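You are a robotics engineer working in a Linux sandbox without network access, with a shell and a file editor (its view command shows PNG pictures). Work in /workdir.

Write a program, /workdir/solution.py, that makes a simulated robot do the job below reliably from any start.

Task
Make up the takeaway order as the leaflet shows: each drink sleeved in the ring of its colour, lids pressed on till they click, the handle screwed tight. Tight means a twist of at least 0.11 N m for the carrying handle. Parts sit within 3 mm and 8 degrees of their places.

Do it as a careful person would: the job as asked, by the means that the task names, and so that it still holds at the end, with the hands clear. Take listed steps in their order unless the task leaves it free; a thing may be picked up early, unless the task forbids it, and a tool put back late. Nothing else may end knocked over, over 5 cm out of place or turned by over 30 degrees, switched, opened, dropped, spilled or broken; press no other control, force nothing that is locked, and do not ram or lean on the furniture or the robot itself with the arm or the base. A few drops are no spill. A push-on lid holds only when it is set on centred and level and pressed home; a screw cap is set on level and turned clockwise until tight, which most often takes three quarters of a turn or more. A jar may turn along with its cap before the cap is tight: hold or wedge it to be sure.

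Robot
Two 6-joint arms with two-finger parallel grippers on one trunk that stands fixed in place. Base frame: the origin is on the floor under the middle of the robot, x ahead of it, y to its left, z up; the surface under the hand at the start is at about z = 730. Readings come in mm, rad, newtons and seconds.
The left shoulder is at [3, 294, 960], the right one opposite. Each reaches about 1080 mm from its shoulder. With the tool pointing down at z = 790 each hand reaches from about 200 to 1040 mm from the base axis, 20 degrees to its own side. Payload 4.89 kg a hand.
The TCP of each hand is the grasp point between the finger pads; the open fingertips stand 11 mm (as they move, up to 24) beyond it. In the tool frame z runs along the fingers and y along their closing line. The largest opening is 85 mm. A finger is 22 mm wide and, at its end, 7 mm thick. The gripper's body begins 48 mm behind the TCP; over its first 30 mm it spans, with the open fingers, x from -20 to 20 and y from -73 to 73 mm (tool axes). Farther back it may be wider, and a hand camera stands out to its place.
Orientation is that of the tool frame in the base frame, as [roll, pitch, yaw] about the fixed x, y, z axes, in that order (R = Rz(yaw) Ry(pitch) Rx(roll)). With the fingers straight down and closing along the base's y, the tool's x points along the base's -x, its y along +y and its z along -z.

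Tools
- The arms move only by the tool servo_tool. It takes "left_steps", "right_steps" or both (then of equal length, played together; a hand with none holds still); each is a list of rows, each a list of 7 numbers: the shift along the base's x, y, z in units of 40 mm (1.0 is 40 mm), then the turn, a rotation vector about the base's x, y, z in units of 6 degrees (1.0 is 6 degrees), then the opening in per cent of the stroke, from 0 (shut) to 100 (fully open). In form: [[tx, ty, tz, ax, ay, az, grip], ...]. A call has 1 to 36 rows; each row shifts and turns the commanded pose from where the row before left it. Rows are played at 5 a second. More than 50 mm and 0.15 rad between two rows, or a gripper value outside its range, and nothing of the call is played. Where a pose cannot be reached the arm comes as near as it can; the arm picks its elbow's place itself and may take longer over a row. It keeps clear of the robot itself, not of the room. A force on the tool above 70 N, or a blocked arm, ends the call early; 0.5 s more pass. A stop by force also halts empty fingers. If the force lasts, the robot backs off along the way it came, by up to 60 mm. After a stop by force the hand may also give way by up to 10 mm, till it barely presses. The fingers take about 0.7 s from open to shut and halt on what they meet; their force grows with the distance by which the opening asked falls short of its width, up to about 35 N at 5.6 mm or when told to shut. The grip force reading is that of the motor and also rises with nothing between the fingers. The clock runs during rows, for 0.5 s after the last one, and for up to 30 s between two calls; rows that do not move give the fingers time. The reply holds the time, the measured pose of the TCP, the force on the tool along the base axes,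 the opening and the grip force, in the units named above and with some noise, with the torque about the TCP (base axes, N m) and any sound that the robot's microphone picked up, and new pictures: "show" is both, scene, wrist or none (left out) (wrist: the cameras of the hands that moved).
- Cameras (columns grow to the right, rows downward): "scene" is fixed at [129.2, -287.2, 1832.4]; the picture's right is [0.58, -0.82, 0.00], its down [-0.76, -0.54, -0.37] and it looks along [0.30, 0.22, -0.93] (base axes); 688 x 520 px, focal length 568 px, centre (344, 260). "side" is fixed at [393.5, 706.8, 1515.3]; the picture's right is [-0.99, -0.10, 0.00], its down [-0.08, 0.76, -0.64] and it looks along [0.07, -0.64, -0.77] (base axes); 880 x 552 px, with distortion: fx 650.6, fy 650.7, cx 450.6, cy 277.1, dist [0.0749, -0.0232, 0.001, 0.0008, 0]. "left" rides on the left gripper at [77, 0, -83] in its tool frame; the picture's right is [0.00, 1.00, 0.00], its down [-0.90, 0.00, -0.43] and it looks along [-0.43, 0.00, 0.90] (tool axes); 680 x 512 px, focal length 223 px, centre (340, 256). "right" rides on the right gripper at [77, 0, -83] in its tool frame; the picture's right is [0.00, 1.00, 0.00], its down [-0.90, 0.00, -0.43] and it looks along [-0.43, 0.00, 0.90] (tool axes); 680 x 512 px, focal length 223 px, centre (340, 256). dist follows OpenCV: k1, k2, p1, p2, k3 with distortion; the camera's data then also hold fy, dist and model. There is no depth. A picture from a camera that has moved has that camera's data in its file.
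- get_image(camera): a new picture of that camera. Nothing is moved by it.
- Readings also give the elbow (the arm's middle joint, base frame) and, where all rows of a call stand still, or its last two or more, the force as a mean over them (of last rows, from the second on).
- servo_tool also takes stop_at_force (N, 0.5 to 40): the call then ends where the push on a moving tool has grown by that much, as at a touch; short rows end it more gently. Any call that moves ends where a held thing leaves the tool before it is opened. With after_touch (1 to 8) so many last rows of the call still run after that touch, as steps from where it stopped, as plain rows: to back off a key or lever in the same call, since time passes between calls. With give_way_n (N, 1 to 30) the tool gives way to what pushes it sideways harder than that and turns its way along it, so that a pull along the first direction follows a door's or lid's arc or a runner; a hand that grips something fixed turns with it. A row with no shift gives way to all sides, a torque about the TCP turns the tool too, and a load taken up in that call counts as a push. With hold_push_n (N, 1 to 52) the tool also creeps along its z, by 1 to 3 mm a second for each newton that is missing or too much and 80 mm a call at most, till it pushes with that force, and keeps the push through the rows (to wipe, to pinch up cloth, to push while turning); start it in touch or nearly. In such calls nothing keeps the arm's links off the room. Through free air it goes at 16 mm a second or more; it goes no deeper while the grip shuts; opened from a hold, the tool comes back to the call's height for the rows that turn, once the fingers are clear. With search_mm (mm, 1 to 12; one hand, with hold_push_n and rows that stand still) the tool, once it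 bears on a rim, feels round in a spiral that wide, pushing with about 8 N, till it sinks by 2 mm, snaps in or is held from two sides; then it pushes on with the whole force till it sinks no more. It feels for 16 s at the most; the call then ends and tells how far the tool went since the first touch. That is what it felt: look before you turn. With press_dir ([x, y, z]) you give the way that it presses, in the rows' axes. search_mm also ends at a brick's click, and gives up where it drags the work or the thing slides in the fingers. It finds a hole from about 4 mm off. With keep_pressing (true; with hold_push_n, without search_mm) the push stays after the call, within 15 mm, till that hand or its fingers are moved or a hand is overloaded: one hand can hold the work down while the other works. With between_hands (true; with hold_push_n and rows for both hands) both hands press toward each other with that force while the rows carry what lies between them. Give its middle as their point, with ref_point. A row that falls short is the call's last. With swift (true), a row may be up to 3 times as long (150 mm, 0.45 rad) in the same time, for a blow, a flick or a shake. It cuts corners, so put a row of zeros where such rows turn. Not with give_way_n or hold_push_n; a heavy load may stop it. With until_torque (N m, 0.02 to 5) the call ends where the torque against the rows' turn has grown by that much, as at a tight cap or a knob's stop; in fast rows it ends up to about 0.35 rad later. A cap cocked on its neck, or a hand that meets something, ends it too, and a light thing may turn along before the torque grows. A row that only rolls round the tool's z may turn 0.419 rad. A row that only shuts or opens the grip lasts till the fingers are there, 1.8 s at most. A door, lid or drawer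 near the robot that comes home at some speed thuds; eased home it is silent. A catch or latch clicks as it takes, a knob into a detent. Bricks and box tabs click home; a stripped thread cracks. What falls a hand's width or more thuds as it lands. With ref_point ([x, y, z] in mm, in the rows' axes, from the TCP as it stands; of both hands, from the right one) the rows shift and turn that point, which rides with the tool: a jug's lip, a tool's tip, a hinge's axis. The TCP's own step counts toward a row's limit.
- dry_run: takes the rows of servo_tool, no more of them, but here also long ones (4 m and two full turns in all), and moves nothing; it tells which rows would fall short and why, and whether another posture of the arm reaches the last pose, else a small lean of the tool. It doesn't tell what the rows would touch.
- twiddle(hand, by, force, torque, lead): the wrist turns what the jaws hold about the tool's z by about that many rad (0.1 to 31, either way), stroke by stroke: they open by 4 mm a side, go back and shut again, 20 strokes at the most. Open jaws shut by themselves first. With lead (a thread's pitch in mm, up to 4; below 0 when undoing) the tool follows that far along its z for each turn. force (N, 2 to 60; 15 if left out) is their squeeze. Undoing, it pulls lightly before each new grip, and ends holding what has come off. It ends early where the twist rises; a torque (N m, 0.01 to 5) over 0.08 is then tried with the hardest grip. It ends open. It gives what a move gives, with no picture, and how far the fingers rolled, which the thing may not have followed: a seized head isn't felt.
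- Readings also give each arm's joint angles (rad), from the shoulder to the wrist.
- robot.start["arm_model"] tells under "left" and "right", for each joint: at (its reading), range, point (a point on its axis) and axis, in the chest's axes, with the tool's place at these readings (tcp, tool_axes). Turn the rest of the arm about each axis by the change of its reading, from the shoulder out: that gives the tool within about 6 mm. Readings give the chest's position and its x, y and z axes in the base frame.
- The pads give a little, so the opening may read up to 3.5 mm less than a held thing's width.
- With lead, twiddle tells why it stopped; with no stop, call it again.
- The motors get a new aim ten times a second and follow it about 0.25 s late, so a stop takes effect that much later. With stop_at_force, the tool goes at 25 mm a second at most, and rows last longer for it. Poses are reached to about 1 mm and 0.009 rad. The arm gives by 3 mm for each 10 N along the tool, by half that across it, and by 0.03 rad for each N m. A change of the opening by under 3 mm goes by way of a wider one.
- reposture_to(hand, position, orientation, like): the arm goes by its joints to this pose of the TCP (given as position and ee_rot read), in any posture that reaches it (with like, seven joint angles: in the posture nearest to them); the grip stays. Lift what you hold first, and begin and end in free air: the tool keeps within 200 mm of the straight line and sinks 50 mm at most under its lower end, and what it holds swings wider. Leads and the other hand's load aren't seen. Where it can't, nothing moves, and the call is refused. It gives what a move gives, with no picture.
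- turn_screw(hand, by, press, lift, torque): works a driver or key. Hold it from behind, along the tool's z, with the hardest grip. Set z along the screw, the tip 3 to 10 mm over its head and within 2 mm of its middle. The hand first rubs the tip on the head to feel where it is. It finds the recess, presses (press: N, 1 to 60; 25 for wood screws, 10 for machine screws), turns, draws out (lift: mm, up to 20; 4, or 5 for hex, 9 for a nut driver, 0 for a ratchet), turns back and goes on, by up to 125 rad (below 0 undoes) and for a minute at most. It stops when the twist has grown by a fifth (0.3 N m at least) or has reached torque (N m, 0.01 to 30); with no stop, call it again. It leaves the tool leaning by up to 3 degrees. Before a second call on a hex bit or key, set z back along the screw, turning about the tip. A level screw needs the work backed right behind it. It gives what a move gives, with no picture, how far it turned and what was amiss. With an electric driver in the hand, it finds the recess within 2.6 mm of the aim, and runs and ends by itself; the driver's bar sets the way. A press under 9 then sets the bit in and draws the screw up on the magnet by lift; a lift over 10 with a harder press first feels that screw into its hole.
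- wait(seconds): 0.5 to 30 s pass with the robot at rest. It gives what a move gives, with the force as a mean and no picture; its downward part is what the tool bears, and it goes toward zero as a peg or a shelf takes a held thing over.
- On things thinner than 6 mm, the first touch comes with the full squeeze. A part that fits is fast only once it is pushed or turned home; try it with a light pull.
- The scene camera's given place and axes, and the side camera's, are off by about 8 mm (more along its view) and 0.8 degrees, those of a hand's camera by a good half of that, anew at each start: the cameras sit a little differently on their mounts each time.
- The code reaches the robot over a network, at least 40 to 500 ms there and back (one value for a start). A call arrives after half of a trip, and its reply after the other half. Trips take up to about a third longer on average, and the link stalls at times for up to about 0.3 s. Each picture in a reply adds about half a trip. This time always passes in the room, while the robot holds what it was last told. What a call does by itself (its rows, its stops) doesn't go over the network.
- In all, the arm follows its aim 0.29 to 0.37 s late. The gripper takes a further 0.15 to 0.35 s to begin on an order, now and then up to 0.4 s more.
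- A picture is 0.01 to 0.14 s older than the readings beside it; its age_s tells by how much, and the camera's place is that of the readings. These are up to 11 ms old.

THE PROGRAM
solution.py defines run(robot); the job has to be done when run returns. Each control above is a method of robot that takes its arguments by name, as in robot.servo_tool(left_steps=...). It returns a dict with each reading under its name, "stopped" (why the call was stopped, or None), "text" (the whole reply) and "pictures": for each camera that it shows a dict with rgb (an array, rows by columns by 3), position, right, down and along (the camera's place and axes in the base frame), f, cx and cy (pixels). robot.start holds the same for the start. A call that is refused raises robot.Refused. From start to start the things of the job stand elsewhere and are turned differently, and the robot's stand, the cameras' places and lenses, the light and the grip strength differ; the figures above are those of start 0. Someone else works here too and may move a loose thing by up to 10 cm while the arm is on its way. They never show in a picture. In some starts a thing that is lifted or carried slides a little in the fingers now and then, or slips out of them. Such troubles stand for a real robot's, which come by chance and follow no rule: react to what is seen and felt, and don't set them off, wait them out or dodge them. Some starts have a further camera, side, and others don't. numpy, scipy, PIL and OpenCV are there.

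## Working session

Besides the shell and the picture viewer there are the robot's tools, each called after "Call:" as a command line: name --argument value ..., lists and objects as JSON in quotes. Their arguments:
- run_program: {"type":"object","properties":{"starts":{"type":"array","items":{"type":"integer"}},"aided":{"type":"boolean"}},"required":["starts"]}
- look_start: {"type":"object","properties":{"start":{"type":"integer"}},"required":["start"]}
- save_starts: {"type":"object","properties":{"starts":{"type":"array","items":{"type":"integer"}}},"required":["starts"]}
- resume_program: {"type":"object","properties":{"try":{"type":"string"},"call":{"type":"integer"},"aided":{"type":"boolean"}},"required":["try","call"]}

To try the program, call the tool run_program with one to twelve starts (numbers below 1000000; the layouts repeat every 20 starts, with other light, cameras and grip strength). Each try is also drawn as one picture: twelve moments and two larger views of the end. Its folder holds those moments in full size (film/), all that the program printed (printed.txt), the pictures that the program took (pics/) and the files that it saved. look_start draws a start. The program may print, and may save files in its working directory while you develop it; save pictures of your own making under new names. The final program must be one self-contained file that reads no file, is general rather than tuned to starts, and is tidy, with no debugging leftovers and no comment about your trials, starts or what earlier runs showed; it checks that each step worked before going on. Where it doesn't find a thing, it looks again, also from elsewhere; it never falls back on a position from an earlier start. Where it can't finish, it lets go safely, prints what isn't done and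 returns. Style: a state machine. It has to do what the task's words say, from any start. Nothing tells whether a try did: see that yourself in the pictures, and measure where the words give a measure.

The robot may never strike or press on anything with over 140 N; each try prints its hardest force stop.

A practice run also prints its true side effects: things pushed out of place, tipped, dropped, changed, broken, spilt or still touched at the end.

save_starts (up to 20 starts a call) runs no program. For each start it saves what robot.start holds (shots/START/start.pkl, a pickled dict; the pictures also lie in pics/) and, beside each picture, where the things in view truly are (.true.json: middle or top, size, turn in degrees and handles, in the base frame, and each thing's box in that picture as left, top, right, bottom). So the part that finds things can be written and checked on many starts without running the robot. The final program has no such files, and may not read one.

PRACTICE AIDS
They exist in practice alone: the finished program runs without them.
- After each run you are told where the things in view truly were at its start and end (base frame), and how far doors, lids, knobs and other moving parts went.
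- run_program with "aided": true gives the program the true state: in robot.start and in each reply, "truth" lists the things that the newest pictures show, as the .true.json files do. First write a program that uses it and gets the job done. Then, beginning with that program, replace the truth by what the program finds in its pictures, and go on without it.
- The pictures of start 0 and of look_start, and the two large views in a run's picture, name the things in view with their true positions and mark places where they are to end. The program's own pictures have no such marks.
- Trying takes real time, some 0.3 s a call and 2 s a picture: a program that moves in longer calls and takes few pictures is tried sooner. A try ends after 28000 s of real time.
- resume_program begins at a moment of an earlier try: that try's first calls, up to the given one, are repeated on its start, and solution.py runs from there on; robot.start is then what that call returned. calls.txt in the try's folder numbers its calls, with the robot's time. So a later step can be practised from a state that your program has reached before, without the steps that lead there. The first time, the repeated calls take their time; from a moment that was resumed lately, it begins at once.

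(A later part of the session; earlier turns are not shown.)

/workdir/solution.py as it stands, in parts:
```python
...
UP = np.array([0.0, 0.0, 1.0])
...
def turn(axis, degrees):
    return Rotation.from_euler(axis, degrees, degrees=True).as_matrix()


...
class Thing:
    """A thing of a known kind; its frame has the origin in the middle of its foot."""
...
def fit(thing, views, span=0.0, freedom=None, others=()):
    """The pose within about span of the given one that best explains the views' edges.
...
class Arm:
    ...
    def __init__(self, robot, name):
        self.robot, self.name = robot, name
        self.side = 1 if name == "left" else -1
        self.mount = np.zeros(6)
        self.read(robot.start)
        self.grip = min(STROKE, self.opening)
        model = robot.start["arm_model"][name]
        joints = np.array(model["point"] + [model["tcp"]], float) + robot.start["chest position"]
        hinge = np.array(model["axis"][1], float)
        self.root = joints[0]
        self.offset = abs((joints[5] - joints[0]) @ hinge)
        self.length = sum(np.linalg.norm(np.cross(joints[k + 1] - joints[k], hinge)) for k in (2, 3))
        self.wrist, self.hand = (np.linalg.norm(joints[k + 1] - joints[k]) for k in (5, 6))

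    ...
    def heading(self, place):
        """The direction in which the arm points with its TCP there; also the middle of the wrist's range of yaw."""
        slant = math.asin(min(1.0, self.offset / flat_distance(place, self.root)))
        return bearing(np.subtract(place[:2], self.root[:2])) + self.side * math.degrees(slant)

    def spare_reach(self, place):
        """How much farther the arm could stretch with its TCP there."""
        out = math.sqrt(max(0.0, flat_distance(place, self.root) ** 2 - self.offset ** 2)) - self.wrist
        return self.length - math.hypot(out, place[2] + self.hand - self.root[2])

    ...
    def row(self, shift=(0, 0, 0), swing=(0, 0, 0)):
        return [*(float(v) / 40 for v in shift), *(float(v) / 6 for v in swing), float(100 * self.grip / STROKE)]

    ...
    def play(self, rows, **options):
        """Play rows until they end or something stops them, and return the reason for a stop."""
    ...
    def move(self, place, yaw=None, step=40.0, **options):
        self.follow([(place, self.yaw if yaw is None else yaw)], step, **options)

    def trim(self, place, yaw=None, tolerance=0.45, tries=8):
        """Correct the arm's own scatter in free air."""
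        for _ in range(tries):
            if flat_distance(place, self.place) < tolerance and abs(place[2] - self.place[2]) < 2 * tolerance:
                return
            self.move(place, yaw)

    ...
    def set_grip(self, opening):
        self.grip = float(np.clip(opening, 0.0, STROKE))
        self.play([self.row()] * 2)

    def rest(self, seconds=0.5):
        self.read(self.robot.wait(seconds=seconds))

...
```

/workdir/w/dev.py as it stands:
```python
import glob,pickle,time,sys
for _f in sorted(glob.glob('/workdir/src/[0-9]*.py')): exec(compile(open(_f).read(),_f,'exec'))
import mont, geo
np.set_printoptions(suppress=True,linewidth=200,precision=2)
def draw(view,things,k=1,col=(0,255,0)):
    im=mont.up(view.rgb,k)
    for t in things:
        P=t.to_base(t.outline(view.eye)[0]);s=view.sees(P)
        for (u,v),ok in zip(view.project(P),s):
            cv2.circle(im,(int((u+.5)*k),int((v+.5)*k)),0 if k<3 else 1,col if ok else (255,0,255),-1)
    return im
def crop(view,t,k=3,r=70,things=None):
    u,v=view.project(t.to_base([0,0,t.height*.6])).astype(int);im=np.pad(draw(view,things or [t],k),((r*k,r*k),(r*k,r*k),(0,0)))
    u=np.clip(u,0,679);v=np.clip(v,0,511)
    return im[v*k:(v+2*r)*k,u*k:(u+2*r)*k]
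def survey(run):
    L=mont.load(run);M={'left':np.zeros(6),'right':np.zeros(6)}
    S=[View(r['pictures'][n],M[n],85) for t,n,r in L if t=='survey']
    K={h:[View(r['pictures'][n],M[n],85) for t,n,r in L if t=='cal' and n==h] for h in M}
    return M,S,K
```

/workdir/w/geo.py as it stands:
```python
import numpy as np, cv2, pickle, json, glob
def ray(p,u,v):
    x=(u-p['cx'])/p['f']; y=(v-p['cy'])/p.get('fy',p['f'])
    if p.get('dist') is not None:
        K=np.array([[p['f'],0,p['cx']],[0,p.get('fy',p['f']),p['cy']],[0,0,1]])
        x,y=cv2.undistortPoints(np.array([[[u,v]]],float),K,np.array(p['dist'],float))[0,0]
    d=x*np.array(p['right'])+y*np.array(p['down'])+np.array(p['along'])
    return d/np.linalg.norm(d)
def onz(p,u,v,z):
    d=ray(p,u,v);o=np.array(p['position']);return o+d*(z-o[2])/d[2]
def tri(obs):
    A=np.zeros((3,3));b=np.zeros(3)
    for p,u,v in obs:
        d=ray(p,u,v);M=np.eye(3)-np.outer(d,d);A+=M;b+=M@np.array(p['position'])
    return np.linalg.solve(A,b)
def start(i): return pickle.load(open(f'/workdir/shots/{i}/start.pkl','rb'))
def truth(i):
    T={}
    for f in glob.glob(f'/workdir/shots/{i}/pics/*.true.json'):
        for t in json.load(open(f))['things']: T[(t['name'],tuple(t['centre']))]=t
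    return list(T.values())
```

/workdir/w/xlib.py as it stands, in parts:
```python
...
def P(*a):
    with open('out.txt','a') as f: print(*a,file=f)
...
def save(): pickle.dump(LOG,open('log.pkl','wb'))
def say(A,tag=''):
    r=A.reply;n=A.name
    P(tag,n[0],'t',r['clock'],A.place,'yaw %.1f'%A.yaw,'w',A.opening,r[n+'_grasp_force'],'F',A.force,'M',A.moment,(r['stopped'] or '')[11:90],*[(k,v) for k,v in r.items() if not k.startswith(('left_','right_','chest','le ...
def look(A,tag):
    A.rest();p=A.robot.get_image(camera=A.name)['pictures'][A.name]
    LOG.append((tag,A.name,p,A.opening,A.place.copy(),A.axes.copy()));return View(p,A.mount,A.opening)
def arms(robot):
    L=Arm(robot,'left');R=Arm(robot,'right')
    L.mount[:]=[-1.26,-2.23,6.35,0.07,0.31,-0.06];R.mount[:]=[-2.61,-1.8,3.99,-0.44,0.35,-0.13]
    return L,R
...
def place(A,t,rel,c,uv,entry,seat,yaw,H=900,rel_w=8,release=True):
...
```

```bash
cd /workdir && cat runs/007_start0/out.txt | cut -c1-200; tail -20 runs/007_start0/calls.txt | cut -c1-200; ls runs/007_start0; cat w/e5.py; cat w/t4.py w/t1.py
```

```text
--- pick biscuit [424.05 -60.82 735.  ] -95.31 0.98
grip l t 13.6 [423.9 -61.1 789.4] yaw -5.5 w 10.1 18.9 F [0.  0.1 0. ] M [ 0.02 -0.01  0.03] 
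  inhand lift [-6.16  0.32  6.  ] tilt 0.4 sup 0.00
  inhand over [-4.6  -0.21  4.35] tilt 0.3 sup 1.00
  carrier [606.51 -57.01 730.  ] -92.99 0.97
sunk l t 28.5 [675.2 -60.5 791.2] yaw -3.1 w 10.1 18.6 F [ 0.4 -0.9  1. ] M [-0.05  0.01 -0.03] row 22 (left hand): the force on the tool changed by as much as was asked; the 
  foot [-0.64 69.16  6.8 ]
open l t 30.1 [675.2 -60.5 791.2] yaw -3.1 w 17.8 0.0 F [-0.3 -0.3  0.7] M [-0.03 -0.01 -0.02] 
  after [-0.95 70.23  2.89] tilt 2.5 sup 0.98
--- pick pot [402.53  31.33 730.  ] 0.00 0.99
grip l t 44.5 [402.2  31.3 767.4] yaw 0.1 w 35.5 26.7 F [ 0.1  0.8 -0.1] M [ 0.01 -0.02  0.01] 
  inhand lift [ 0.26  0.48 -0.19] tilt 0.4 sup 0.96
  inhand over [ 1.03  0.5  -0.91] tilt 0.2 sup 0.94
  carrier [606.74 -57.09 730.  ] -92.96 0.88
sunk l t 65.0 [580.5  65.4 774.5] yaw -39.7 w 35.5 26.4 F [-0.5 -0.1  0.4] M [ 0.02 -0.01  0.03] row 15 (left hand): the force on the tool changed by as much as was asked; the 
  foot [-120.33  -31.89    7.1 ]
open l t 66.6 [580.5  65.4 774.5] yaw -39.7 w 43.3 0.1 F [-0.2 -0.6  0.4] M [-0.02 -0.01  0.  ] 
  after [-121.36  -32.08    7.34] tilt 0.6 sup 0.98
--- pick sleeve [485.81 197.98 730.  ] 0.00 0.94
grip l t 78.8 [485.9 198.4 767.3] yaw 0.2 w 57.6 21.2 F [0.2 1.2 0.2] M [-0.03  0.    0.  ] 
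  inhand lift [-0.48  0.65 -0.07] tilt 0.2 sup 0.90
  inhand over [ 0.43  1.18 -0.11] tilt 0.3 sup 0.94
  carrier [606.73 -56.74 730.  ] -92.94 0.87
sunk l t 95.0 [561.2  -2.6 782.4] yaw -59.9 w 57.6 21.1 F [0.4 0.2 1.7] M [-0.01  0.02 -0.03] row 15 (left hand): the force on the tool changed by as much as was asked; the 
  foot [-51.79 -48.41  15.1 ]
open l t 96.6 [561.2  -2.6 782.4] yaw -59.9 w 66.5 0.0 F [ 0.9  1.  -0.1] M [0.02 0.01 0.01] 
  after [-52.52 -48.03  15.1 ] tilt 0.7 sup 0.98
--- pick cup [398.04 266.87 730.  ] 0.00 0.92
grip l t 112.6 [397.3 266.6 797.1] yaw 0.1 w 58.0 34.4 F [-0.3  1.   0.2] M [-0.03  0.03 -0.01] 
  inhand lift [-0.67  0.47  0.2 ] tilt 1.4 sup 0.95
  inhand over [ 0.71  0.22 -0.54] tilt 0.6 sup 0.88
  carrier [606.59 -56.77 730.  ] -92.96 0.59
sunk l t 137.8 [561.5  -1.5 804. ] yaw -60.0 w 58.0 34.0 F [ 0.1 -0.6 -1. ] M [0.01 0.   0.  ] row 12 (left hand): the force on the tool changed by as much as was asked; the 
  foot [-51.74 -46.99   6.91]
open l t 139.3 [561.   -0.6 804.2] yaw -60.0 w 66.6 0.1 F [-0.6  0.5 -0.6] M [-0.03  0.    0.  ] 
  after [-53.11 -47.38   7.83] tilt 0.3 sup 0.94
--- pick lid [464.24 357.83 730.  ] 0.00 0.89
touch l t 161.3 [464.  357.7 755.4] yaw -0.1 w 57.4 0.0 F [ 0.1  1.1 -0.2] M [-0.03 -0.02  0.02] row 6 (left hand): the force on the tool changed by as much as was asked; the c
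grip l t 163.1 [464.1 357.8 756.8] yaw -0.1 w 52.5 26.6 F [-1.2  1.   3.3] M [-0.06  0.04  0.  ] 
  inhand lift [-0.8   0.49  3.18] tilt 2.2 sup 0.75
  inhand over [ 0.71  0.39 -0.54] tilt 0.4 sup 0.89
  carrier [606.48 -56.86 730.  ] -92.96 0.77
sunk l t 177.3 [561.6  -2.4 825.7] yaw -59.9 w 52.5 26.9 F [0.  0.3 1.9] M [ 0.03 -0.01  0.03] row 9 (left hand): the force on the tool changed by as much as was asked; the c ('heard', 'snap')
  foot [-51.82 -47.61  68.9 ]
press l t 178.9 [561.6  -2.5 825.7] yaw -59.9 w 52.5 26.5 F [-1.1  0.1  2.5] M [ 0.   -0.05 -0.02] 
press l t 180.5 [561.6  -2.5 825.7] yaw -59.9 w 52.5 26.8 F [-0.9  0.5  5.8] M [0.02 0.   0.02] 
press l t 182.1 [562.1  -2.4 825.7] yaw -59.9 w 52.5 26.8 F [-2.6 -0.6  7.8] M [-0.01  0.11  0.02] 
press l t 183.7 [562.1  -2.2 825.9] yaw -59.9 w 52.5 27.0 F [-2.8 -0.6  7.3] M [0.01 0.08 0.  ] 
press l t 185.3 [562.2  -2.4 825.8] yaw -59.9 w 52.5 26.6 F [-2.   1.3 11.2] M [0.06 0.06 0.02] 
press l t 186.9 [562.3  -2.6 825.8] yaw -59.9 w 52.5 26.5 F [-2.7  1.5 13. ] M [ 0.06  0.04 -0.01] 
press l t 188.5 [562.3  -2.8 825.6] yaw -59.9 w 52.5 26.7 F [-1.7  2.4 15.2] M [0.15 0.1  0.02] 
press l t 190.1 [562.2  -2.6 825.5] yaw -59.9 w 52.5 27.1 F [-1.6 -0.3 15.6] M [0.   0.07 0.04] 
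press l t 191.6 [562.2  -2.6 825.5] yaw -59.9 w 52.5 26.9 F [-1.9  0.4 19.2] M [-0.02  0.07  0.01] 
press l t 193.2 [562.1  -2.8 825.5] yaw -59.9 w 52.5 27.6 F [-1.5  2.7 26.5] M [ 0.12  0.2  -0.02] 
press l t 194.8 [562.3  -2.8 825.4] yaw -59.9 w 52.5 26.3 F [-4.   1.6 25.9] M [ 0.07  0.15 -0.04] 
press l t 196.4 [562.4  -2.9 825.4] yaw -59.9 w 52.5 26.7 F [-4.4  1.  27.8] M [0.06 0.17 0.02] 
  after [-52.42 -47.29  69.77] 0.31896936311305113 0.8824810683727264
--- pick handle [ 476.69 -346.45  730.  ] 0.00 0.96
grip r t 215.0 [ 476.5 -346.3  862.9] yaw -0.0 w 33.5 33.8 F [-0.1 -0.1 -0.6] M [ 0.   -0.06  0.02] 
  inhand lift [ 0.23  0.51 -0.59] tilt 0.0 sup 0.96
  inhand over [-0.53 -0.14 -1.21] tilt 0.5 sup 0.74
  carrier [606.46 -56.67 730.  ] -93.15 0.83
sunk r t 231.1 [606.5 -57.6 878.5] yaw 150.1 w 33.5 33.7 F [ 2.6  1.  -2.2] M [-0.07  0.06  0.01] row 13 (right hand): the force on the tool changed by as much as was asked; the
  foot [ 0.67  0.01 15.6 ]
136 198.9 s servo_tool
137 200.1 s servo_tool
138 201.1 s wait
139 201.2 s get_image
140 206.5 s servo_tool
141 209.7 s servo_tool
142 210.8 s wait
143 210.9 s get_image
144 212.5 s servo_tool
145 215.0 s servo_tool
146 216.6 s servo_tool
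147 217.7 s wait
148 217.8 s get_image
149 223.7 s servo_tool
150 224.7 s wait
151 224.8 s get_image
152 225.9 s servo_tool
153 226.9 s servo_tool
154 227.9 s servo_tool
155 231.1 s servo_tool
calls.txt
film
film.png
log.pkl
out.txt
pics
printed.txt
solution.py
def both(L,R,pl,pr):
    a=L.rows(pl,down(),100);b=R.rows(pr,down(),100);n=max(len(a),len(b))+1
    z=[[0,0,0,0,0,0,100]]
    r=L.robot.servo_tool(left_steps=a+z*(n-len(a)),right_steps=b+z*(n-len(b)),show='wrist')
    L.take(r);R.take(r);L.say();R.say()
    for h in('left','right'): LOG.append(('survey',h,{'pictures':{h:r['pictures'][h]}}))
def run(robot):
    L=Arm(robot,'left');R=Arm(robot,'right')
    T=robot.start['truth'];T=T['things'] if isinstance(T,dict) else T
    c=[t for t in T if t['name']=='cup carrier'][0]['centre']
    for x,s in((460,1),(660,1),(850,1),(850,-1),(660,-1),(460,-1)):
        both(L,R,[x,300+150*s,1030],[x,-300+150*s,1030])
    for A,sg in((L,1),(R,-1)):
        A.go([c[0],c[1],920],down())
        for yaw in(sg*70,-sg*20,-sg*110):
            A.go([c[0],c[1],800],down(yaw),still=2);A.shot('cal')
        A.go([c[0],c[1],920]);A.go([460,sg*450,1030],down())
    save()
from dev import *
CAL=pickle.load(open('cals.pkl','rb'))
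for s in range(20,30):
    M,S,K=survey(f'006_start{s}');m,cp,ca,lp,la=CAL[s];T=geo.truth(s%20)
    for h in M: M[h][:]=m[h]
    t0=time.time()
    for kind,n in(('cup',4),('sleeve',4),('lid',4),('pot',4),('handle',1),('biscuit',2)):
        F=[]
        for G in guesses_for(kind,S,AREA,n+8):
            V=sorted(S,key=lambda v:flat_distance(v.eye+[80,0,0],G[0].place))[:6]
            F.append(max((fit(g,V,4.) for g in G),key=lambda t:t.support))
        F=[t for t in F if (abs(Thing("carrier",cp,ca).to_own(t.place)[:2])>[150,100]).any()];F.sort(key=lambda t:-t.support)
        def lab(t):
            d,x=min((flat_distance(t.place,x['centre']),x['name']) for x in T)
            return f'{t.support:.2f}'+(f'({d:.1f})' if d<8 and x.endswith(kind) else f'<{x.split()[-1][:3]}>' if d<30 else '')
        print(s,kind,' '.join(lab(t) for t in F[:n+2]),end=' |')
    print(round(time.time()-t0))
from dev import *
out={}
for s in range(20,30):
    M,S,K=survey(f'006_start{s}');T=geo.truth(s%20)
    t0=time.time();c=find_carrier(S);t1=time.time()
    tc=[t for t in T if t['name']=='cup carrier'][0]
    print(s,tc['centre'],tc['yaw'],c.place,round(c.yaw,2),round(c.support,2),round(t1-t0,1))
    for h in M:
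        far=sorted([v for v in S if v.mount is M[h]],key=lambda v:flat_distance(v.eye,c.place))[:2]
        c2=calibrate(c,K[h]+far);print('   ',h,M[h],c2.place,round(c2.yaw,2),round(c2.support,2),round(time.time()-t1,1))
    t1=time.time();l=find_leaflet(S);print('    leaflet',l.place,round(l.yaw,1),round(l.support,2),round(time.time()-t1,1))
    out[s]=(M,c2.place,c2.axes,l.place,l.axes)
pickle.dump(out,open('cals.pkl','wb'))
```

View /workdir/runs/007_start0/film.png

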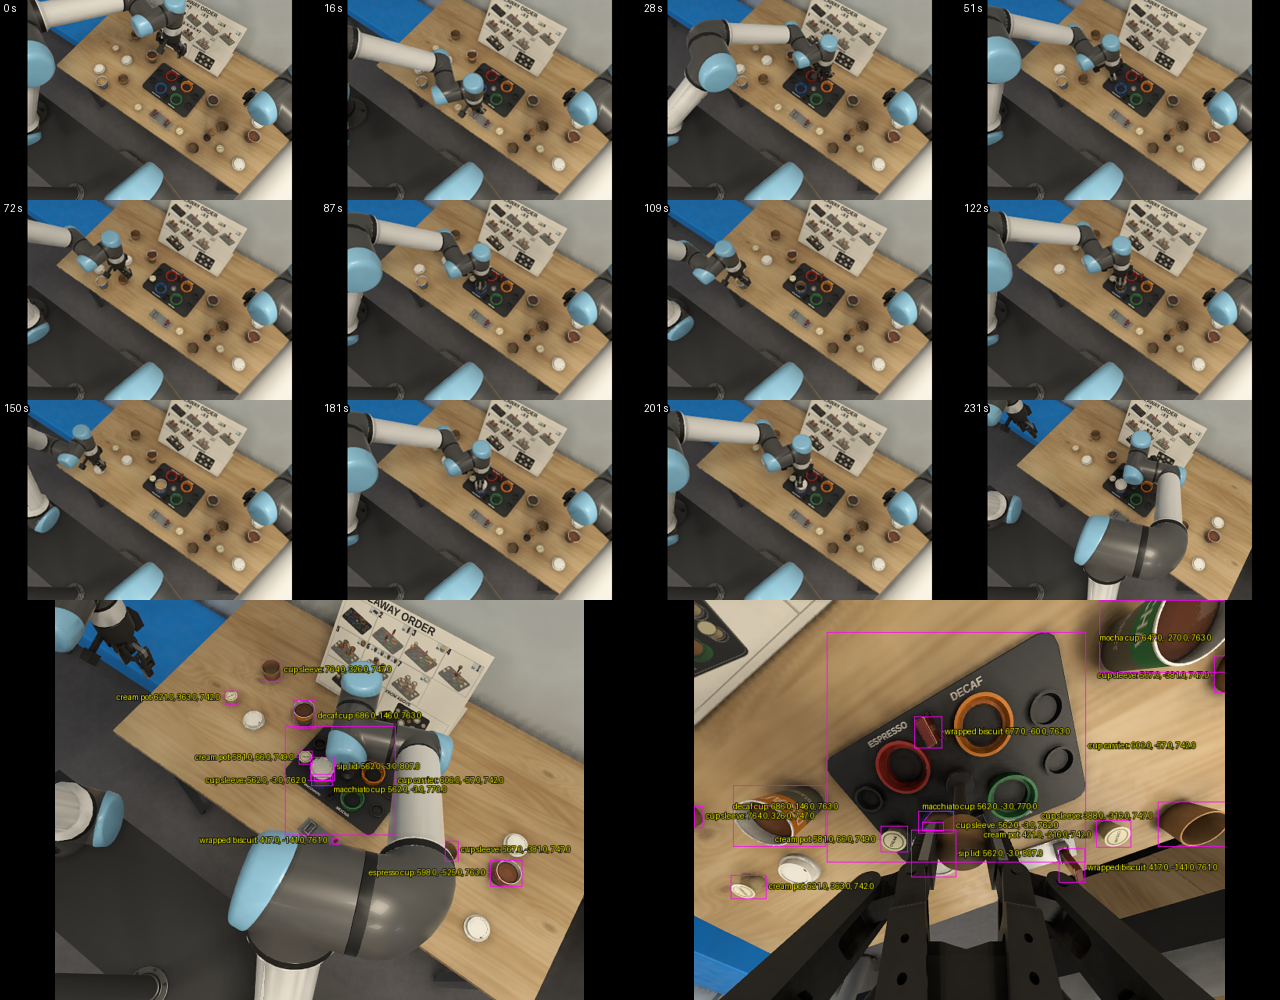

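```bash
cd /workdir/w && python3 - <<'E'
import geo
s=geo.start(0)
open('am.py','w').write('ARM_MODEL='+repr(s['arm_model'])+'\n')
print(s['arm_model']['left'])
print([k for k in s])
E
cat > e7.py <<'E'
def run(robot):
    P(list(robot.start))
    robot.start.setdefault('arm_model',ARM_MODEL)
    L,R=arms(robot);c=Thing('carrier',[606.37,-56.82,730],turn('z',-93.07))
    P(R.root,R.offset,R.length,R.wrist,R.hand,R.heading(R.place),R.spare_reach(R.place))
    try:
        R.rest(1);say(R,'start')
        for k in range(15):
            R.play([R.row(swing=-4*UP)]*5+[R.row()]*4,hold_push_n=4,until_torque=0.15);say(R,'turn')
            if k%3==0:
                v=look(R,'turn');c2=fit(c,[v],3);P('  carrier',c2.place,'%.2f %.2f'%(c2.yaw,c2.support))
            if R.reply['stopped']: P(R.reply['text']);break
        R.rest(2);say(R,'end')
        v=R.look();c2=fit(c,[v],3);P('  carrier',c2.place,'%.2f %.2f'%(c2.yaw,c2.support),list(R.reply['pictures']))
    finally: save()
E
cat ../src/[123]*.py xlib.py am.py e7.py > ../solution.py
```

```text
{'at': [0.42534, 0.55484, 0.0, 1.25489, 1.80991, 1.5708, 0.42534], 'range': [[-2.96706, 2.96706], [-1.65806, 1.95477], [0.0, 0.0], [0.03491, 2.86234], [-1.15192, 4.76475], [-2.96706, 2.96706], [-3.05433, 3.05433]], 'point': [[60.0, 420.0, 0.0], [3.1, 294.3, 0.0], [3.1, 294.3, 0.0], [261.1, 321.2, 361.2], [608.0, 164.1, 268.5], [555.6, 48.4, 268.5], [646.7, 7.1, 168.5]], 'axis': [[0.0, 0.0, -1.0], [0.4127, 0.9109, 0.0], [0.0, 0.0, 0.0], [0.4127, 0.9109, 0.0], [-0.4127, -0.9109, 0.0], [0.9109, -0.4127, 0.0001], [-0.0001, 0.0001, 1.0]], 'slides': [False, False, False, False, False, False, False], 'tcp': [646.7, 7.1, 26.4], 'tool_axes': [[-1.0, 0.0, -0.0001], [0.0, 1.0, -0.0001], [0.0001, -0.0001, -1.0]]}
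['stopped', 'text', 'clock', 'left_position', 'left_ee_rot', 'left_contact_force', 'left_moment', 'left_grip_width', 'left_grasp_force', 'left_joint angles', 'left_elbow', 'right_position', 'right_ee_rot', 'right_contact_force', 'right_moment', 'right_grip_width', 'right_grasp_force', 'right_joint angles', 'right_elbow', 'chest position', 'chest axes', 'pictures', 'arm_model']
```

Call:
resume_program --try "007_start0" --call 155

```text
start 0: the program ran to its end; ended at 282 s after 28 calls; force stops 0; side effects: order handle is still touched; picture: runs/008_start0/film.png
truly, at the start (base frame, mm): cup carrier middle [606.0, -57.0, 742.0], turned -93.0 degrees; cup sleeve middle [764.0, 326.0, 747.0], turned 90.0 degrees; espresso cup middle [598.0, -525.0, 763.0], turned 108.0 degrees; cream pot middle [621.0, 363.0, 742.0], turned 157.0 degrees; cup sleeve middle [388.0, -316.0, 747.0], turned -133.0 degrees; decaf cup middle [686.0, 146.0, 763.0], turned -83.0 degrees; cream pot middle [462.0, -426.0, 742.0], turned -41.0 degrees; cup sleeve middle [486.0, 197.0, 747.0], turned -146.0 degrees; macchiato cup middle [398.0, 266.0, 763.0], turned 96.0 degrees; cream pot middle [402.0, 31.0, 742.0], turned -18.0 degrees; cup sleeve middle [567.0, -381.0, 747.0], turned 162.0 degrees; mocha cup middle [647.0, -270.0, 763.0], turned -147.0 degrees; cream pot middle [421.0, -216.0, 742.0], turned 157.0 degrees; wrapped biscuit middle [425.0, -62.0, 761.0], turned -96.0 degrees; wrapped biscuit middle [417.0, -141.0, 761.0], turned -96.0 degrees; sip lid middle [464.0, 357.0, 738.0], turned -153.0 degrees
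truly, at the end (base frame, mm): cup carrier middle [606.0, -58.0, 742.0], turned -93.0 degrees; cup sleeve middle [764.0, 326.0, 747.0], turned 90.0 degrees; espresso cup middle [598.0, -525.0, 763.0], turned 108.0 degrees; cream pot middle [621.0, 363.0, 742.0], turned 157.0 degrees; cup sleeve middle [388.0, -316.0, 747.0], turned -133.0 degrees; decaf cup middle [686.0, 146.0, 763.0], turned -83.0 degrees; cream pot middle [462.0, -426.0, 742.0], turned -41.0 degrees; cup sleeve middle [562.0, -3.0, 762.0], turned 154.0 degrees; macchiato cup middle [562.0, -3.0, 770.0], turned 36.0 degrees; cream pot middle [580.0, 65.0, 749.0], turned -58.0 degrees; cup sleeve middle [567.0, -381.0, 747.0], turned 162.0 degrees; mocha cup middle [647.0, -270.0, 763.0], turned -147.0 degrees; cream pot middle [421.0, -216.0, 742.0], turned 157.0 degrees; wrapped biscuit middle [676.0, -61.0, 763.0], turned -93.0 degrees; wrapped biscuit middle [417.0, -141.0, 761.0], turned -96.0 degrees; sip lid middle [562.0, -3.0, 807.0], turned 148.0 degrees
```

```bash
cd /workdir && cat runs/008_start0/out.txt | cut -c1-900
```

```text
['stopped', 'text', 'clock', 'left_position', 'left_ee_rot', 'left_contact_force', 'left_moment', 'left_grip_width', 'left_grasp_force', 'left_joint angles', 'left_elbow', 'right_position', 'right_ee_rot', 'right_contact_force', 'right_moment', 'right_grip_width', 'right_grasp_force', 'right_joint angles', 'right_elbow', "right joints allow a turn about the tool's z of", 'chest position', 'chest axes', 'stopped in row 13 (right hand)', 'pictures', 'arm_model']
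[  60.3 -420.   959.9] 133.98894 816.9600870441983 141.4411891918333 142.0 21.764053432847618 313.23405463088216
start r t 232.7 [606.4 -57.6 878.5] yaw 150.2 w 33.7 33.6 F [ 2.7  0.6 -1.6] M [-0.11 -0.03  0.  ] 
turn r t 235.3 [605.9 -57.4 868.8] yaw 130.1 w 33.8 0.1 F [-0.5  0.5  0.1] M [0.   0.01 0.02] 
  carrier [606.17 -56.7  730.  ] -93.13 0.84
turn r t 239.1 [606.2 -57.4 854.6] yaw 109.9 w 33.8 0.1 F [ 0.1 -1.2 -0.1] M [0.01 0.01 0.  ] 
turn r t 241.7 [606.3 -57.4 839.8] yaw 90.0 w 33.8 0.0 F [-0.5  1.1  0.2] M [0.01 0.04 0.04] 
turn r t 244.3 [606.1 -57.5 837.3] yaw 70.1 w 35.1 2.0 F [0.2 0.  4.8] M [-0.02  0.05  0.  ] 
  carrier [606.34 -56.82 730.  ] -93.14 0.78
turn r t 248.2 [606.  -57.6 837.1] yaw 50.1 w 35.1 2.0 F [-0.4 -0.9  5.3] M [0.   0.02 0.03] 
turn r t 250.8 [606.  -57.6 837. ] yaw 29.9 w 35.1 1.8 F [-1.3  0.7  4.8] M [-0.02 -0.01  0.01] 
turn r t 253.3 [605.9 -57.5 836.9] yaw 9.8 w 35.1 2.0 F [-0.8 -0.4  4.4] M [-0.03  0.01  0.03] 
  carrier [606.41 -56.84 730.  ] -93.16 0.80
turn r t 257.2 [606.  -57.5 836.8] yaw -10.0 w 35.1 2.6 F [1.  0.1 2.7] M [ 0.01 -0.03  0.  ] 
turn r t 259.8 [606.1 -57.3 836.6] yaw -30.2 w 35.1 2.1 F [-0.3  0.2  2.8] M [-0.02 -0.01  0.03] 
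turn r t 262.4 [606.2 -57.3 836.5] yaw -50.3 w 35.1 2.4 F [-0.6 -0.9  2.2] M [-0.02  0.    0.02] 
  carrier [606.24 -57.05 730.  ] -93.12 0.66
turn r t 266.2 [606.1 -57.4 836.5] yaw -70.1 w 35.1 2.1 F [1.4 0.7 2. ] M [-0.06  0.03  0.02] 
turn r t 268.9 [606.2 -57.1 836.4] yaw -90.1 w 35.1 2.2 F [-0.2 -0.2  3.1] M [-0.01  0.03  0.01] 
turn r t 271.4 [606.2 -57.3 836.3] yaw -109.9 w 35.1 2.2 F [0.3 1.4 3.4] M [-0.11  0.01  0.02] 
  carrier [606.08 -56.96 730.  ] -93.13 0.65
turn r t 275.3 [606.5 -57.2 836.2] yaw -130.2 w 35.1 2.1 F [-0.5  0.3  5. ] M [0.02 0.02 0.07] 
turn r t 277.9 [606.5 -57.3 836.1] yaw -150.0 w 35.1 3.1 F [-0.6 -0.1  3.7] M [0.01 0.   0.  ] 
end r t 280.5 [606.2 -57.4 836. ] yaw -150.1 w 35.1 8.3 F [3.1 1.2 3.5] M [-0.02  0.04  0.01] 
  carrier [606.09 -56.99 730.  ] -93.12 0.74 ['right']
```

```bash
cd /workdir/w && sed -i "s/        R.rest(1);say(R,'start')/        R.grip=25;R.rest(1);say(R,'start')/" e7.py && cat ../src/[123]*.py xlib.py am.py e7.py > ../solution.py
```

```text
(no output)
```

Call:
resume_program --try "007_start0" --call 155

```text
start 0: the program ran to its end; ended at 282 s after 28 calls; force stops 0; side effects: order handle is still touched; picture: runs/009_start0/film.png
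truly, at the start (base frame, mm): cup carrier middle [606.0, -57.0, 742.0], turned -93.0 degrees; cup sleeve middle [764.0, 326.0, 747.0], turned 90.0 degrees; espresso cup middle [598.0, -525.0, 763.0], turned 108.0 degrees; cream pot middle [621.0, 363.0, 742.0], turned 157.0 degrees; cup sleeve middle [388.0, -316.0, 747.0], turned -133.0 degrees; decaf cup middle [686.0, 146.0, 763.0], turned -83.0 degrees; cream pot middle [462.0, -426.0, 742.0], turned -41.0 degrees; cup sleeve middle [486.0, 197.0, 747.0], turned -146.0 degrees; macchiato cup middle [398.0, 266.0, 763.0], turned 96.0 degrees; cream pot middle [402.0, 31.0, 742.0], turned -18.0 degrees; cup sleeve middle [567.0, -381.0, 747.0], turned 162.0 degrees; mocha cup middle [647.0, -270.0, 763.0], turned -147.0 degrees; cream pot middle [421.0, -216.0, 742.0], turned 157.0 degrees; wrapped biscuit middle [425.0, -62.0, 761.0], turned -96.0 degrees; wrapped biscuit middle [417.0, -141.0, 761.0], turned -96.0 degrees; sip lid middle [464.0, 357.0, 738.0], turned -153.0 degrees
truly, at the end (base frame, mm): cup carrier middle [606.0, -58.0, 742.0], turned -93.0 degrees; cup sleeve middle [764.0, 326.0, 747.0], turned 90.0 degrees; espresso cup middle [598.0, -525.0, 763.0], turned 108.0 degrees; cream pot middle [621.0, 363.0, 742.0], turned 157.0 degrees; cup sleeve middle [388.0, -316.0, 747.0], turned -133.0 degrees; decaf cup middle [686.0, 146.0, 763.0], turned -83.0 degrees; cream pot middle [462.0, -426.0, 742.0], turned -41.0 degrees; cup sleeve middle [561.0, -3.0, 762.0], turned 154.0 degrees; macchiato cup middle [562.0, -3.0, 770.0], turned 36.0 degrees; cream pot middle [580.0, 65.0, 749.0], turned -58.0 degrees; cup sleeve middle [567.0, -381.0, 747.0], turned 162.0 degrees; mocha cup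 middle [647.0, -270.0, 763.0], turned -147.0 degrees; cream pot middle [421.0, -216.0, 742.0], turned 157.0 degrees; wrapped biscuit middle [676.0, -61.0, 763.0], turned -93.0 degrees; wrapped biscuit middle [417.0, -141.0, 761.0], turned -96.0 degrees; sip lid middle [562.0, -3.0, 807.0], turned 147.0 degrees
```

```bash
cd /workdir && tail -n +3 runs/009_start0/out.txt | cut -c1-1500
```

```text
start r t 232.7 [606.4 -57.6 878.5] yaw 150.1 w 33.7 33.6 F [ 2.4  0.5 -1.1] M [-0.11  0.    0.  ] 
turn r t 235.2 [606.2 -57.7 878.4] yaw 130.0 w 33.7 33.8 F [ 0.2 -0.9  5. ] M [-0.03  0.03 -0.01] 
  carrier [606.03 -56.37 730.  ] -93.10 0.81
turn r t 239.1 [606.1 -57.8 878.3] yaw 109.8 w 33.7 33.8 F [-0.3 -1.   5.2] M [-0.03  0.01  0.02] 
turn r t 241.7 [606.  -57.8 878.3] yaw 89.9 w 33.7 33.4 F [ 0.3 -0.3  4.7] M [0.01 0.08 0.  ] 
turn r t 244.3 [606.2 -57.6 878.2] yaw 69.9 w 33.7 33.9 F [ 1.1 -1.2  2.8] M [-0.03  0.05  0.02] 
  carrier [606.18 -56.82 730.  ] -93.13 0.79
turn r t 248.2 [606.  -57.5 878.1] yaw 49.9 w 33.7 33.7 F [ 1.1 -0.2  3.4] M [0.   0.02 0.03] 
turn r t 250.7 [605.9 -57.4 878.1] yaw 29.9 w 33.7 33.9 F [ 0.6 -0.3  3.1] M [-0.03  0.01  0.03] 
turn r t 253.3 [605.8 -57.2 878. ] yaw 9.9 w 33.7 33.9 F [-0.2 -0.9  3. ] M [-0.02  0.    0.06] 
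  carrier [606.35 -56.75 730.  ] -93.17 0.77
turn r t 257.2 [605.8 -57.1 877.9] yaw -10.2 w 33.7 33.8 F [0.3 1.  3.3] M [-0.01  0.01  0.02] 
turn r t 259.8 [605.9 -57.1 877.7] yaw -29.9 w 33.7 33.5 F [ 0.4 -0.3  2.4] M [-0.01  0.02 -0.01] 
turn r t 262.4 [606.  -57.  877.7] yaw -49.9 w 33.7 33.4 F [-0.2  0.1  3.2] M [-0.01  0.06  0.02] 
  carrier [606.2  -57.23 730.  ] -93.13 0.67
turn r t 266.2 [605.9 -57.1 877.6] yaw -70.2 w 33.7 33.8 F [1.1 0.  5.8] M [0.   0.06 0.03] 
turn r t 268.9 [605.9 -57.2 877.5] yaw -90.2 w 33.7 34.3 F [3.3 0.7 1.3] M [0.02 0.11 0.01] 
turn r t 271.4 [606.1 -57.2 877.5] yaw -109.9 w 33.7 33.5 F [-0.2 -0.5  4.7] M [-0.01  0.03  0.03] 
  carrier [605.75 -57.26 730.  ] -93.19 0.70
turn r t 275.3 [606.3 -57.4 877.4] yaw -129.9 w 33.7 33.2 F [0.9 0.8 3.1] M [-0.21 -0.12  0.05] 
turn r t 277.9 [606.2 -57.4 877.3] yaw -150.1 w 33.7 33.8 F [0.4 0.1 3.8] M [-0.03 -0.03  0.  ] 
end r t 280.5 [606.2 -57.4 877.3] yaw -150.2 w 33.7 33.7 F [ 0.8 -0.4  2.5] M [-0.03  0.    0.05] 
  carrier [605.54 -57.2  730.  ] -93.16 0.72 ['right']
```

```bash
cd /workdir/w && cat > e8.py <<'E'
def run(robot):
    L,R=arms(robot);c=Thing('carrier',[606.37,-56.82,730],turn('z',-93.07))
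    try:
        for stroke in range(3):
            p=R.place.copy()
            R.set_grip(45);R.move(p,170);R.trim(p,170);R.set_grip(0);say(R,'regrip')
            for k in range(15):
                R.play([R.row(swing=-4*UP)]*5+[R.row()]*4,hold_push_n=4,until_torque=0.15);say(R,'turn')
                if R.reply['stopped']: P(R.reply['text']);break
            else: continue
            break
        R.rest(2);say(R,'end')
        v=R.look();c2=fit(c,[v],3);P('  carrier',c2.place,'%.2f %.2f'%(c2.yaw,c2.support),list(R.reply['pictures']))
        for k in range(10):
            R.play([R.row(swing=-1*UP)]*2+[R.row()]*8);say(R,'more')
            v=look(R,'more');c=fit(c,[v],3);P('  carrier',c.place,'%.2f %.2f'%(c.yaw,c.support))
    finally: save()
E
cat ../src/[123]*.py xlib.py e8.py > ../solution.py
```

```text
(no output)
```

Call:
resume_program --try "009_start0" --call 183

```text
start 0: the program ran to its end; ended at 471 s after 88 calls; force stops 0; side effects: order handle is still touched; picture: runs/010_start0/film.png
truly, at the start (base frame, mm): cup carrier middle [606.0, -57.0, 742.0], turned -93.0 degrees; cup sleeve middle [764.0, 326.0, 747.0], turned 90.0 degrees; espresso cup middle [598.0, -525.0, 763.0], turned 108.0 degrees; cream pot middle [621.0, 363.0, 742.0], turned 157.0 degrees; cup sleeve middle [388.0, -316.0, 747.0], turned -133.0 degrees; decaf cup middle [686.0, 146.0, 763.0], turned -83.0 degrees; cream pot middle [462.0, -426.0, 742.0], turned -41.0 degrees; cup sleeve middle [486.0, 197.0, 747.0], turned -146.0 degrees; macchiato cup middle [398.0, 266.0, 763.0], turned 96.0 degrees; cream pot middle [402.0, 31.0, 742.0], turned -18.0 degrees; cup sleeve middle [567.0, -381.0, 747.0], turned 162.0 degrees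; mocha cup middle [647.0, -270.0, 763.0], turned -147.0 degrees; cream pot middle [421.0, -216.0, 742.0], turned 157.0 degrees; wrapped biscuit middle [425.0, -62.0, 761.0], turned -96.0 degrees; wrapped biscuit middle [417.0, -141.0, 761.0], turned -96.0 degrees; sip lid middle [464.0, 357.0, 738.0], turned -153.0 degrees
truly, at the end (base frame, mm): cup carrier middle [606.0, -57.0, 742.0], turned -93.0 degrees; cup sleeve middle [764.0, 326.0, 747.0], turned 90.0 degrees; espresso cup middle [598.0, -525.0, 763.0], turned 108.0 degrees; cream pot middle [621.0, 363.0, 742.0], turned 157.0 degrees; cup sleeve middle [388.0, -316.0, 747.0], turned -133.0 degrees; decaf cup middle [686.0, 146.0, 763.0], turned -83.0 degrees; cream pot middle [462.0, -426.0, 742.0], turned -41.0 degrees; cup sleeve middle [562.0, -2.0, 762.0], turned 154.0 degrees; macchiato cup middle [562.0, -3.0, 770.0], turned 36.0 degrees; cream pot middle [581.0, 66.0, 749.0], turned -59.0 degrees; cup sleeve middle [567.0, -381.0, 747.0], turned 162.0 degrees; mocha cup middle [647.0, -270.0, 763.0], turned -147.0 degrees; cream pot middle [421.0, -216.0, 742.0], turned 157.0 degrees; wrapped biscuit middle [676.0, -61.0, 763.0], turned -93.0 degrees; wrapped biscuit middle [417.0, -141.0, 761.0], turned -96.0 degrees; sip lid middle [562.0, -3.0, 807.0], turned 147.0 degrees
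```

```bash
cd /workdir && tail -3 runs/009_start0/calls.txt; cat runs/010_start0/out.txt | cut -c1-400
```

```text
181 277.9 s servo_tool
182 280.5 s wait
183 281.5 s servo_tool
regrip r t 294.5 [605.3 -57.6 876.7] yaw 170.1 w 33.7 34.6 F [ 0.2 -1.   0.1] M [ 0.    0.01 -0.01] 
turn r t 297.1 [605.4 -57.5 876.6] yaw 150.1 w 33.7 34.3 F [-1.5 -0.7  4.9] M [0.03 0.05 0.05] 
turn r t 299.7 [605.5 -57.6 876.6] yaw 130.1 w 33.7 35.1 F [-1.7  1.3  5.5] M [-0.02  0.04 -0.03] 
turn r t 302.3 [605.6 -57.5 876.5] yaw 110.3 w 33.7 35.2 F [-1.6 -0.5  4.7] M [-0.04  0.02  0.03] 
turn r t 304.9 [605.6 -57.5 876.4] yaw 90.0 w 33.7 34.9 F [-0.9  0.6  4.6] M [-0.06  0.05  0.04] 
turn r t 307.5 [605.5 -57.6 876.3] yaw 70.4 w 33.7 35.2 F [1.4 1.7 3.4] M [0.05 0.02 0.03] 
turn r t 310.1 [605.6 -57.6 876.3] yaw 50.3 w 33.7 34.7 F [0.5 0.8 4.2] M [-0.04 -0.02  0.02] 
turn r t 312.6 [605.8 -57.6 876.2] yaw 30.2 w 33.7 34.6 F [-0.2 -0.1  5. ] M [0.   0.06 0.  ] 
turn r t 315.2 [606.  -57.8 876.2] yaw 10.1 w 33.7 34.4 F [0.9 1.  4.5] M [-0.03  0.04  0.03] 
turn r t 317.8 [606.1 -57.8 876.2] yaw -9.7 w 33.7 35.0 F [-0.2  0.   4.9] M [-0.04  0.05  0.01] 
turn r t 320.4 [606.1 -57.9 876.1] yaw -29.6 w 33.7 34.5 F [-0.2 -0.1  4.6] M [-0.01  0.02  0.01] 
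turn r t 323.0 [606.1 -57.9 876. ] yaw -49.6 w 33.7 34.4 F [-0.6  0.2  5.2] M [-0.03  0.06  0.04] 
turn r t 325.6 [606.1 -58.1 875.9] yaw -69.8 w 33.7 35.1 F [-0.4  0.   3.8] M [0.   0.01 0.01] 
turn r t 328.2 [606.  -58.1 875.9] yaw -89.8 w 33.7 34.9 F [-0.1 -0.5  2.7] M [-0.01  0.    0.03] 
turn r t 330.8 [605.9 -58.1 875.8] yaw -110.0 w 33.7 35.0 F [-0.8 -0.2  5.6] M [-0.03  0.02  0.03] 
turn r t 333.4 [605.8 -58.1 875.7] yaw -129.7 w 33.7 35.6 F [-0.3 -0.3  2.9] M [-0.02 -0.01  0.06] 
regrip r t 346.7 [605.6 -57.8 875.3] yaw 170.1 w 33.9 34.9 F [0.1 1.5 1.1] M [ 0.04 -0.02 -0.02] 
turn r t 349.3 [605.7 -57.6 875.2] yaw 150.1 w 33.9 34.8 F [-0.1 -0.3  3. ] M [0.03 0.   0.03] 
turn r t 351.9 [605.6 -57.5 875.1] yaw 130.1 w 33.9 35.1 F [-1.  -0.2  5. ] M [ 0.   -0.02  0.03] 
turn r t 354.5 [605.7 -57.5 875.1] yaw 109.9 w 33.9 34.3 F [-0.3  0.5  4.5] M [-0.02  0.03  0.06] 
turn r t 357.1 [605.7 -57.5 875. ] yaw 90.0 w 33.9 34.7 F [0.1 0.  2.2] M [0.01 0.02 0.03] 
turn r t 359.7 [605.8 -57.4 874.9] yaw 70.0 w 33.9 34.8 F [-0.4 -0.4  6. ] M [0.   0.04 0.02] 
turn r t 362.3 [605.9 -57.5 874.8] yaw 50.1 w 33.9 35.4 F [0.8 1.1 2.5] M [0.01 0.02 0.04] 
turn r t 364.9 [605.9 -57.5 874.8] yaw 29.9 w 33.9 34.3 F [-0.8  0.3  4.3] M [-0.02  0.02  0.02] 
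turn r t 367.5 [606.  -57.6 874.7] yaw 10.2 w 33.9 34.8 F [-0.6 -0.1  4.6] M [ 0.03 -0.01  0.04] 
turn r t 370.1 [606.  -57.6 874.6] yaw -10.0 w 33.9 34.7 F [-1.   0.8  5.4] M [ 0.03  0.05 -0.01] 
turn r t 372.6 [606.  -57.7 874.6] yaw -29.8 w 33.9 34.2 F [-1.   0.3  5.2] M [0.   0.02 0.04] 
turn r t 375.2 [606.  -57.7 874.4] yaw -49.9 w 33.9 34.9 F [-0.7  0.2  4.9] M [0.   0.04 0.02] 
turn r t 377.8 [606.  -57.8 874.3] yaw -70.0 w 33.9 34.6 F [-0.2  0.6  4.3] M [0.04 0.03 0.05] 
turn r t 380.4 [605.9 -57.8 874.3] yaw -89.9 w 33.9 34.9 F [-0.2  0.2  2.7] M [0.03 0.03 0.02] 
turn r t 383.0 [605.9 -57.8 874.2] yaw -110.1 w 33.9 34.9 F [-1.6 -0.6  4.9] M [0.01 0.04 0.01] 
turn r t 385.6 [605.8 -57.8 874.1] yaw -130.1 w 33.9 34.4 F [-1.1 -0.1  5.3] M [0.01 0.   0.01] 
regrip r t 401.4 [605.9 -57.9 873.9] yaw 170.0 w 33.9 34.9 F [ 0.6  0.4 -0.7] M [ 0.04 -0.01 -0.01] 
turn r t 403.9 [606.  -57.8 873.8] yaw 150.2 w 33.9 35.0 F [-1.8  0.1  4.4] M [0.01 0.03 0.03] 
turn r t 406.5 [605.9 -57.8 873.8] yaw 130.3 w 33.9 35.0 F [-0.5 -0.4  5.7] M [-0.04  0.06  0.  ] 
turn r t 409.1 [605.9 -57.8 873.7] yaw 110.1 w 33.9 34.8 F [-1.7 -0.8  4.5] M [-0.04  0.02  0.01] 
turn r t 411.7 [605.9 -57.8 873.6] yaw 90.4 w 33.9 34.6 F [-1.1 -1.4  5.1] M [-0.03  0.07  0.02] 
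turn r t 414.3 [605.9 -57.8 873.6] yaw 70.2 w 33.9 34.8 F [-1.4 -0.7  4.4] M [0.01 0.07 0.  ] 
turn r t 416.9 [605.9 -57.7 873.5] yaw 50.2 w 33.9 34.9 F [-0.5 -0.1  3.9] M [-0.01  0.04  0.03] 
turn r t 419.5 [605.8 -57.7 873.4] yaw 30.2 w 33.9 34.8 F [-1.1 -0.7  4.4] M [0.   0.06 0.05] 
turn r t 422.5 [605.7 -57.5 873.3] yaw 10.2 w 33.9 34.3 F [-1.5 -1.   4.3] M [-0.01  0.03  0.08] 
turn r t 425.9 [605.7 -57.5 873.3] yaw -9.3 w 33.9 34.7 F [-0.9 -0.2  4.6] M [0.01 0.06 0.2 ] 
turn r t 426.9 [605.9 -57.6 873.3] yaw -11.7 w 33.4 34.7 F [ 0.8 -0.1  0.8] M [ 0.02 -0.05 -0.19] row 3 (right hand): the torque grew by the amount asked; the commanded pose is 
clock: 426.9
left_position: [449.3, 449.5, 1001.0]
left_ee_rot: [-3.138, -0.003, 3.14]
left_contact_force: [-0.5, -0.1, -0.5]
left_moment: [0.02, 0.0, 0.02]
left_grip_width: 64.5
left_grasp_force: 0.2
left_joint angles: [-0.428, -0.243, 0.0, 2.149, 1.901, 1.569, -0.429]
left_elbow: [-32.3, 370.7, 1374.2]
right_position: [605.9, -57.6, 873.3]
right_ee_rot: [-3.138, 0.007, 2.937]
right_contact_force: [0.8, -0.1, 0.8]
right_moment: [0.02, -0.05, -0.19]
right_grip_width: 33.4
right_grasp_force: 34.7
right_joint angles: [0.382, 0.522, 0.0, 1.623, 2.15, 1.578, 0.586]
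right_elbow: [254.9, -334.3, 1330.5]
right joints allow a turn about the tool's z of: [2.443, -3.491]
chest position: [0.2, -0.0, 959.9]
chest axes: [[1.0, 0.0, 0.0], [0.0, 1.0, 0.0], [0.0, 0.0, 1.0]]
stopped in row 3 (right hand): the torque grew by the amount asked; the commanded pose is now the measured one
end r t 429.5 [605.9 -57.5 873.3] yaw -11.1 w 33.4 34.8 F [ 0.1  0.3 -0.6] M [ 0.   -0.01 -0.2 ] 
  carrier [606.25 -57.22 730.  ] -93.22 0.75 ['right']
more r t 433.4 [605.9 -57.5 873.3] yaw -12.4 w 33.4 34.6 F [ 1.   0.2 -0.2] M [-0.01  0.01  0.18] 
  carrier [605.85 -57.43 730.  ] -93.21 0.74
more r t 437.4 [605.9 -57.5 873.3] yaw -14.3 w 33.4 35.3 F [ 0.  -0.1 -0.1] M [-0.02 -0.02  0.15] 
  carrier [605.93 -57.19 730.  ] -93.24 0.72
more r t 441.5 [606.  -57.5 873.3] yaw -15.3 w 33.4 35.4 F [-0.5  0.2  2.5] M [0.   0.04 0.62] 
  carrier [606.18 -57.39 730.  ] -93.27 0.73
more r t 445.5 [605.9 -57.4 873.3] yaw -17.4 w 33.4 34.4 F [-0.1 -0.5  0.6] M [0.   0.01 0.66] 
  carrier [606.23 -57.33 730.  ] -93.31 0.72
more r t 449.6 [605.9 -57.4 873.4] yaw -19.4 w 33.4 34.6 F [ 0.2 -0.4  1.3] M [0.03 0.01 0.68] 
  carrier [606.04 -57.11 730.  ] -93.38 0.73
more r t 453.6 [605.8 -57.3 873.4] yaw -21.5 w 34.0 35.0 F [-0.1  0.1  0.7] M [0.01 0.01 0.67] 
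  carrier [606.09 -57.19 730.  ] -93.41 0.71
more r t 457.7 [605.8 -57.3 873.4] yaw -23.7 w 34.0 34.6 F [ 0.   0.7 -0.4] M [0.02 0.01 0.63] 
  carrier [606.24 -57.08 730.  ] -93.48 0.71
more r t 461.7 [605.8 -57.3 873.4] yaw -25.5 w 34.0 34.8 F [ 0.1 -0.1  0.2] M [-0.03 -0.03  0.56] 
  carrier [606.49 -57.04 730.  ] -93.46 0.71
more r t 465.8 [605.8 -57.2 873.4] yaw -27.6 w 34.0 34.4 F [-1.  -0.2  0.7] M [ 0.03 -0.02  0.43] 
  carrier [606.   -57.31 730.  ] -93.51 0.70
more r t 469.8 [606.1 -57.4 873.4] yaw -29.8 w 33.5 34.9 F [ 0.8 -0.3  0.3] M [ 0.   -0.01  0.45] 
  carrier [606.15 -57.13 730.  ] -93.51 0.68
```

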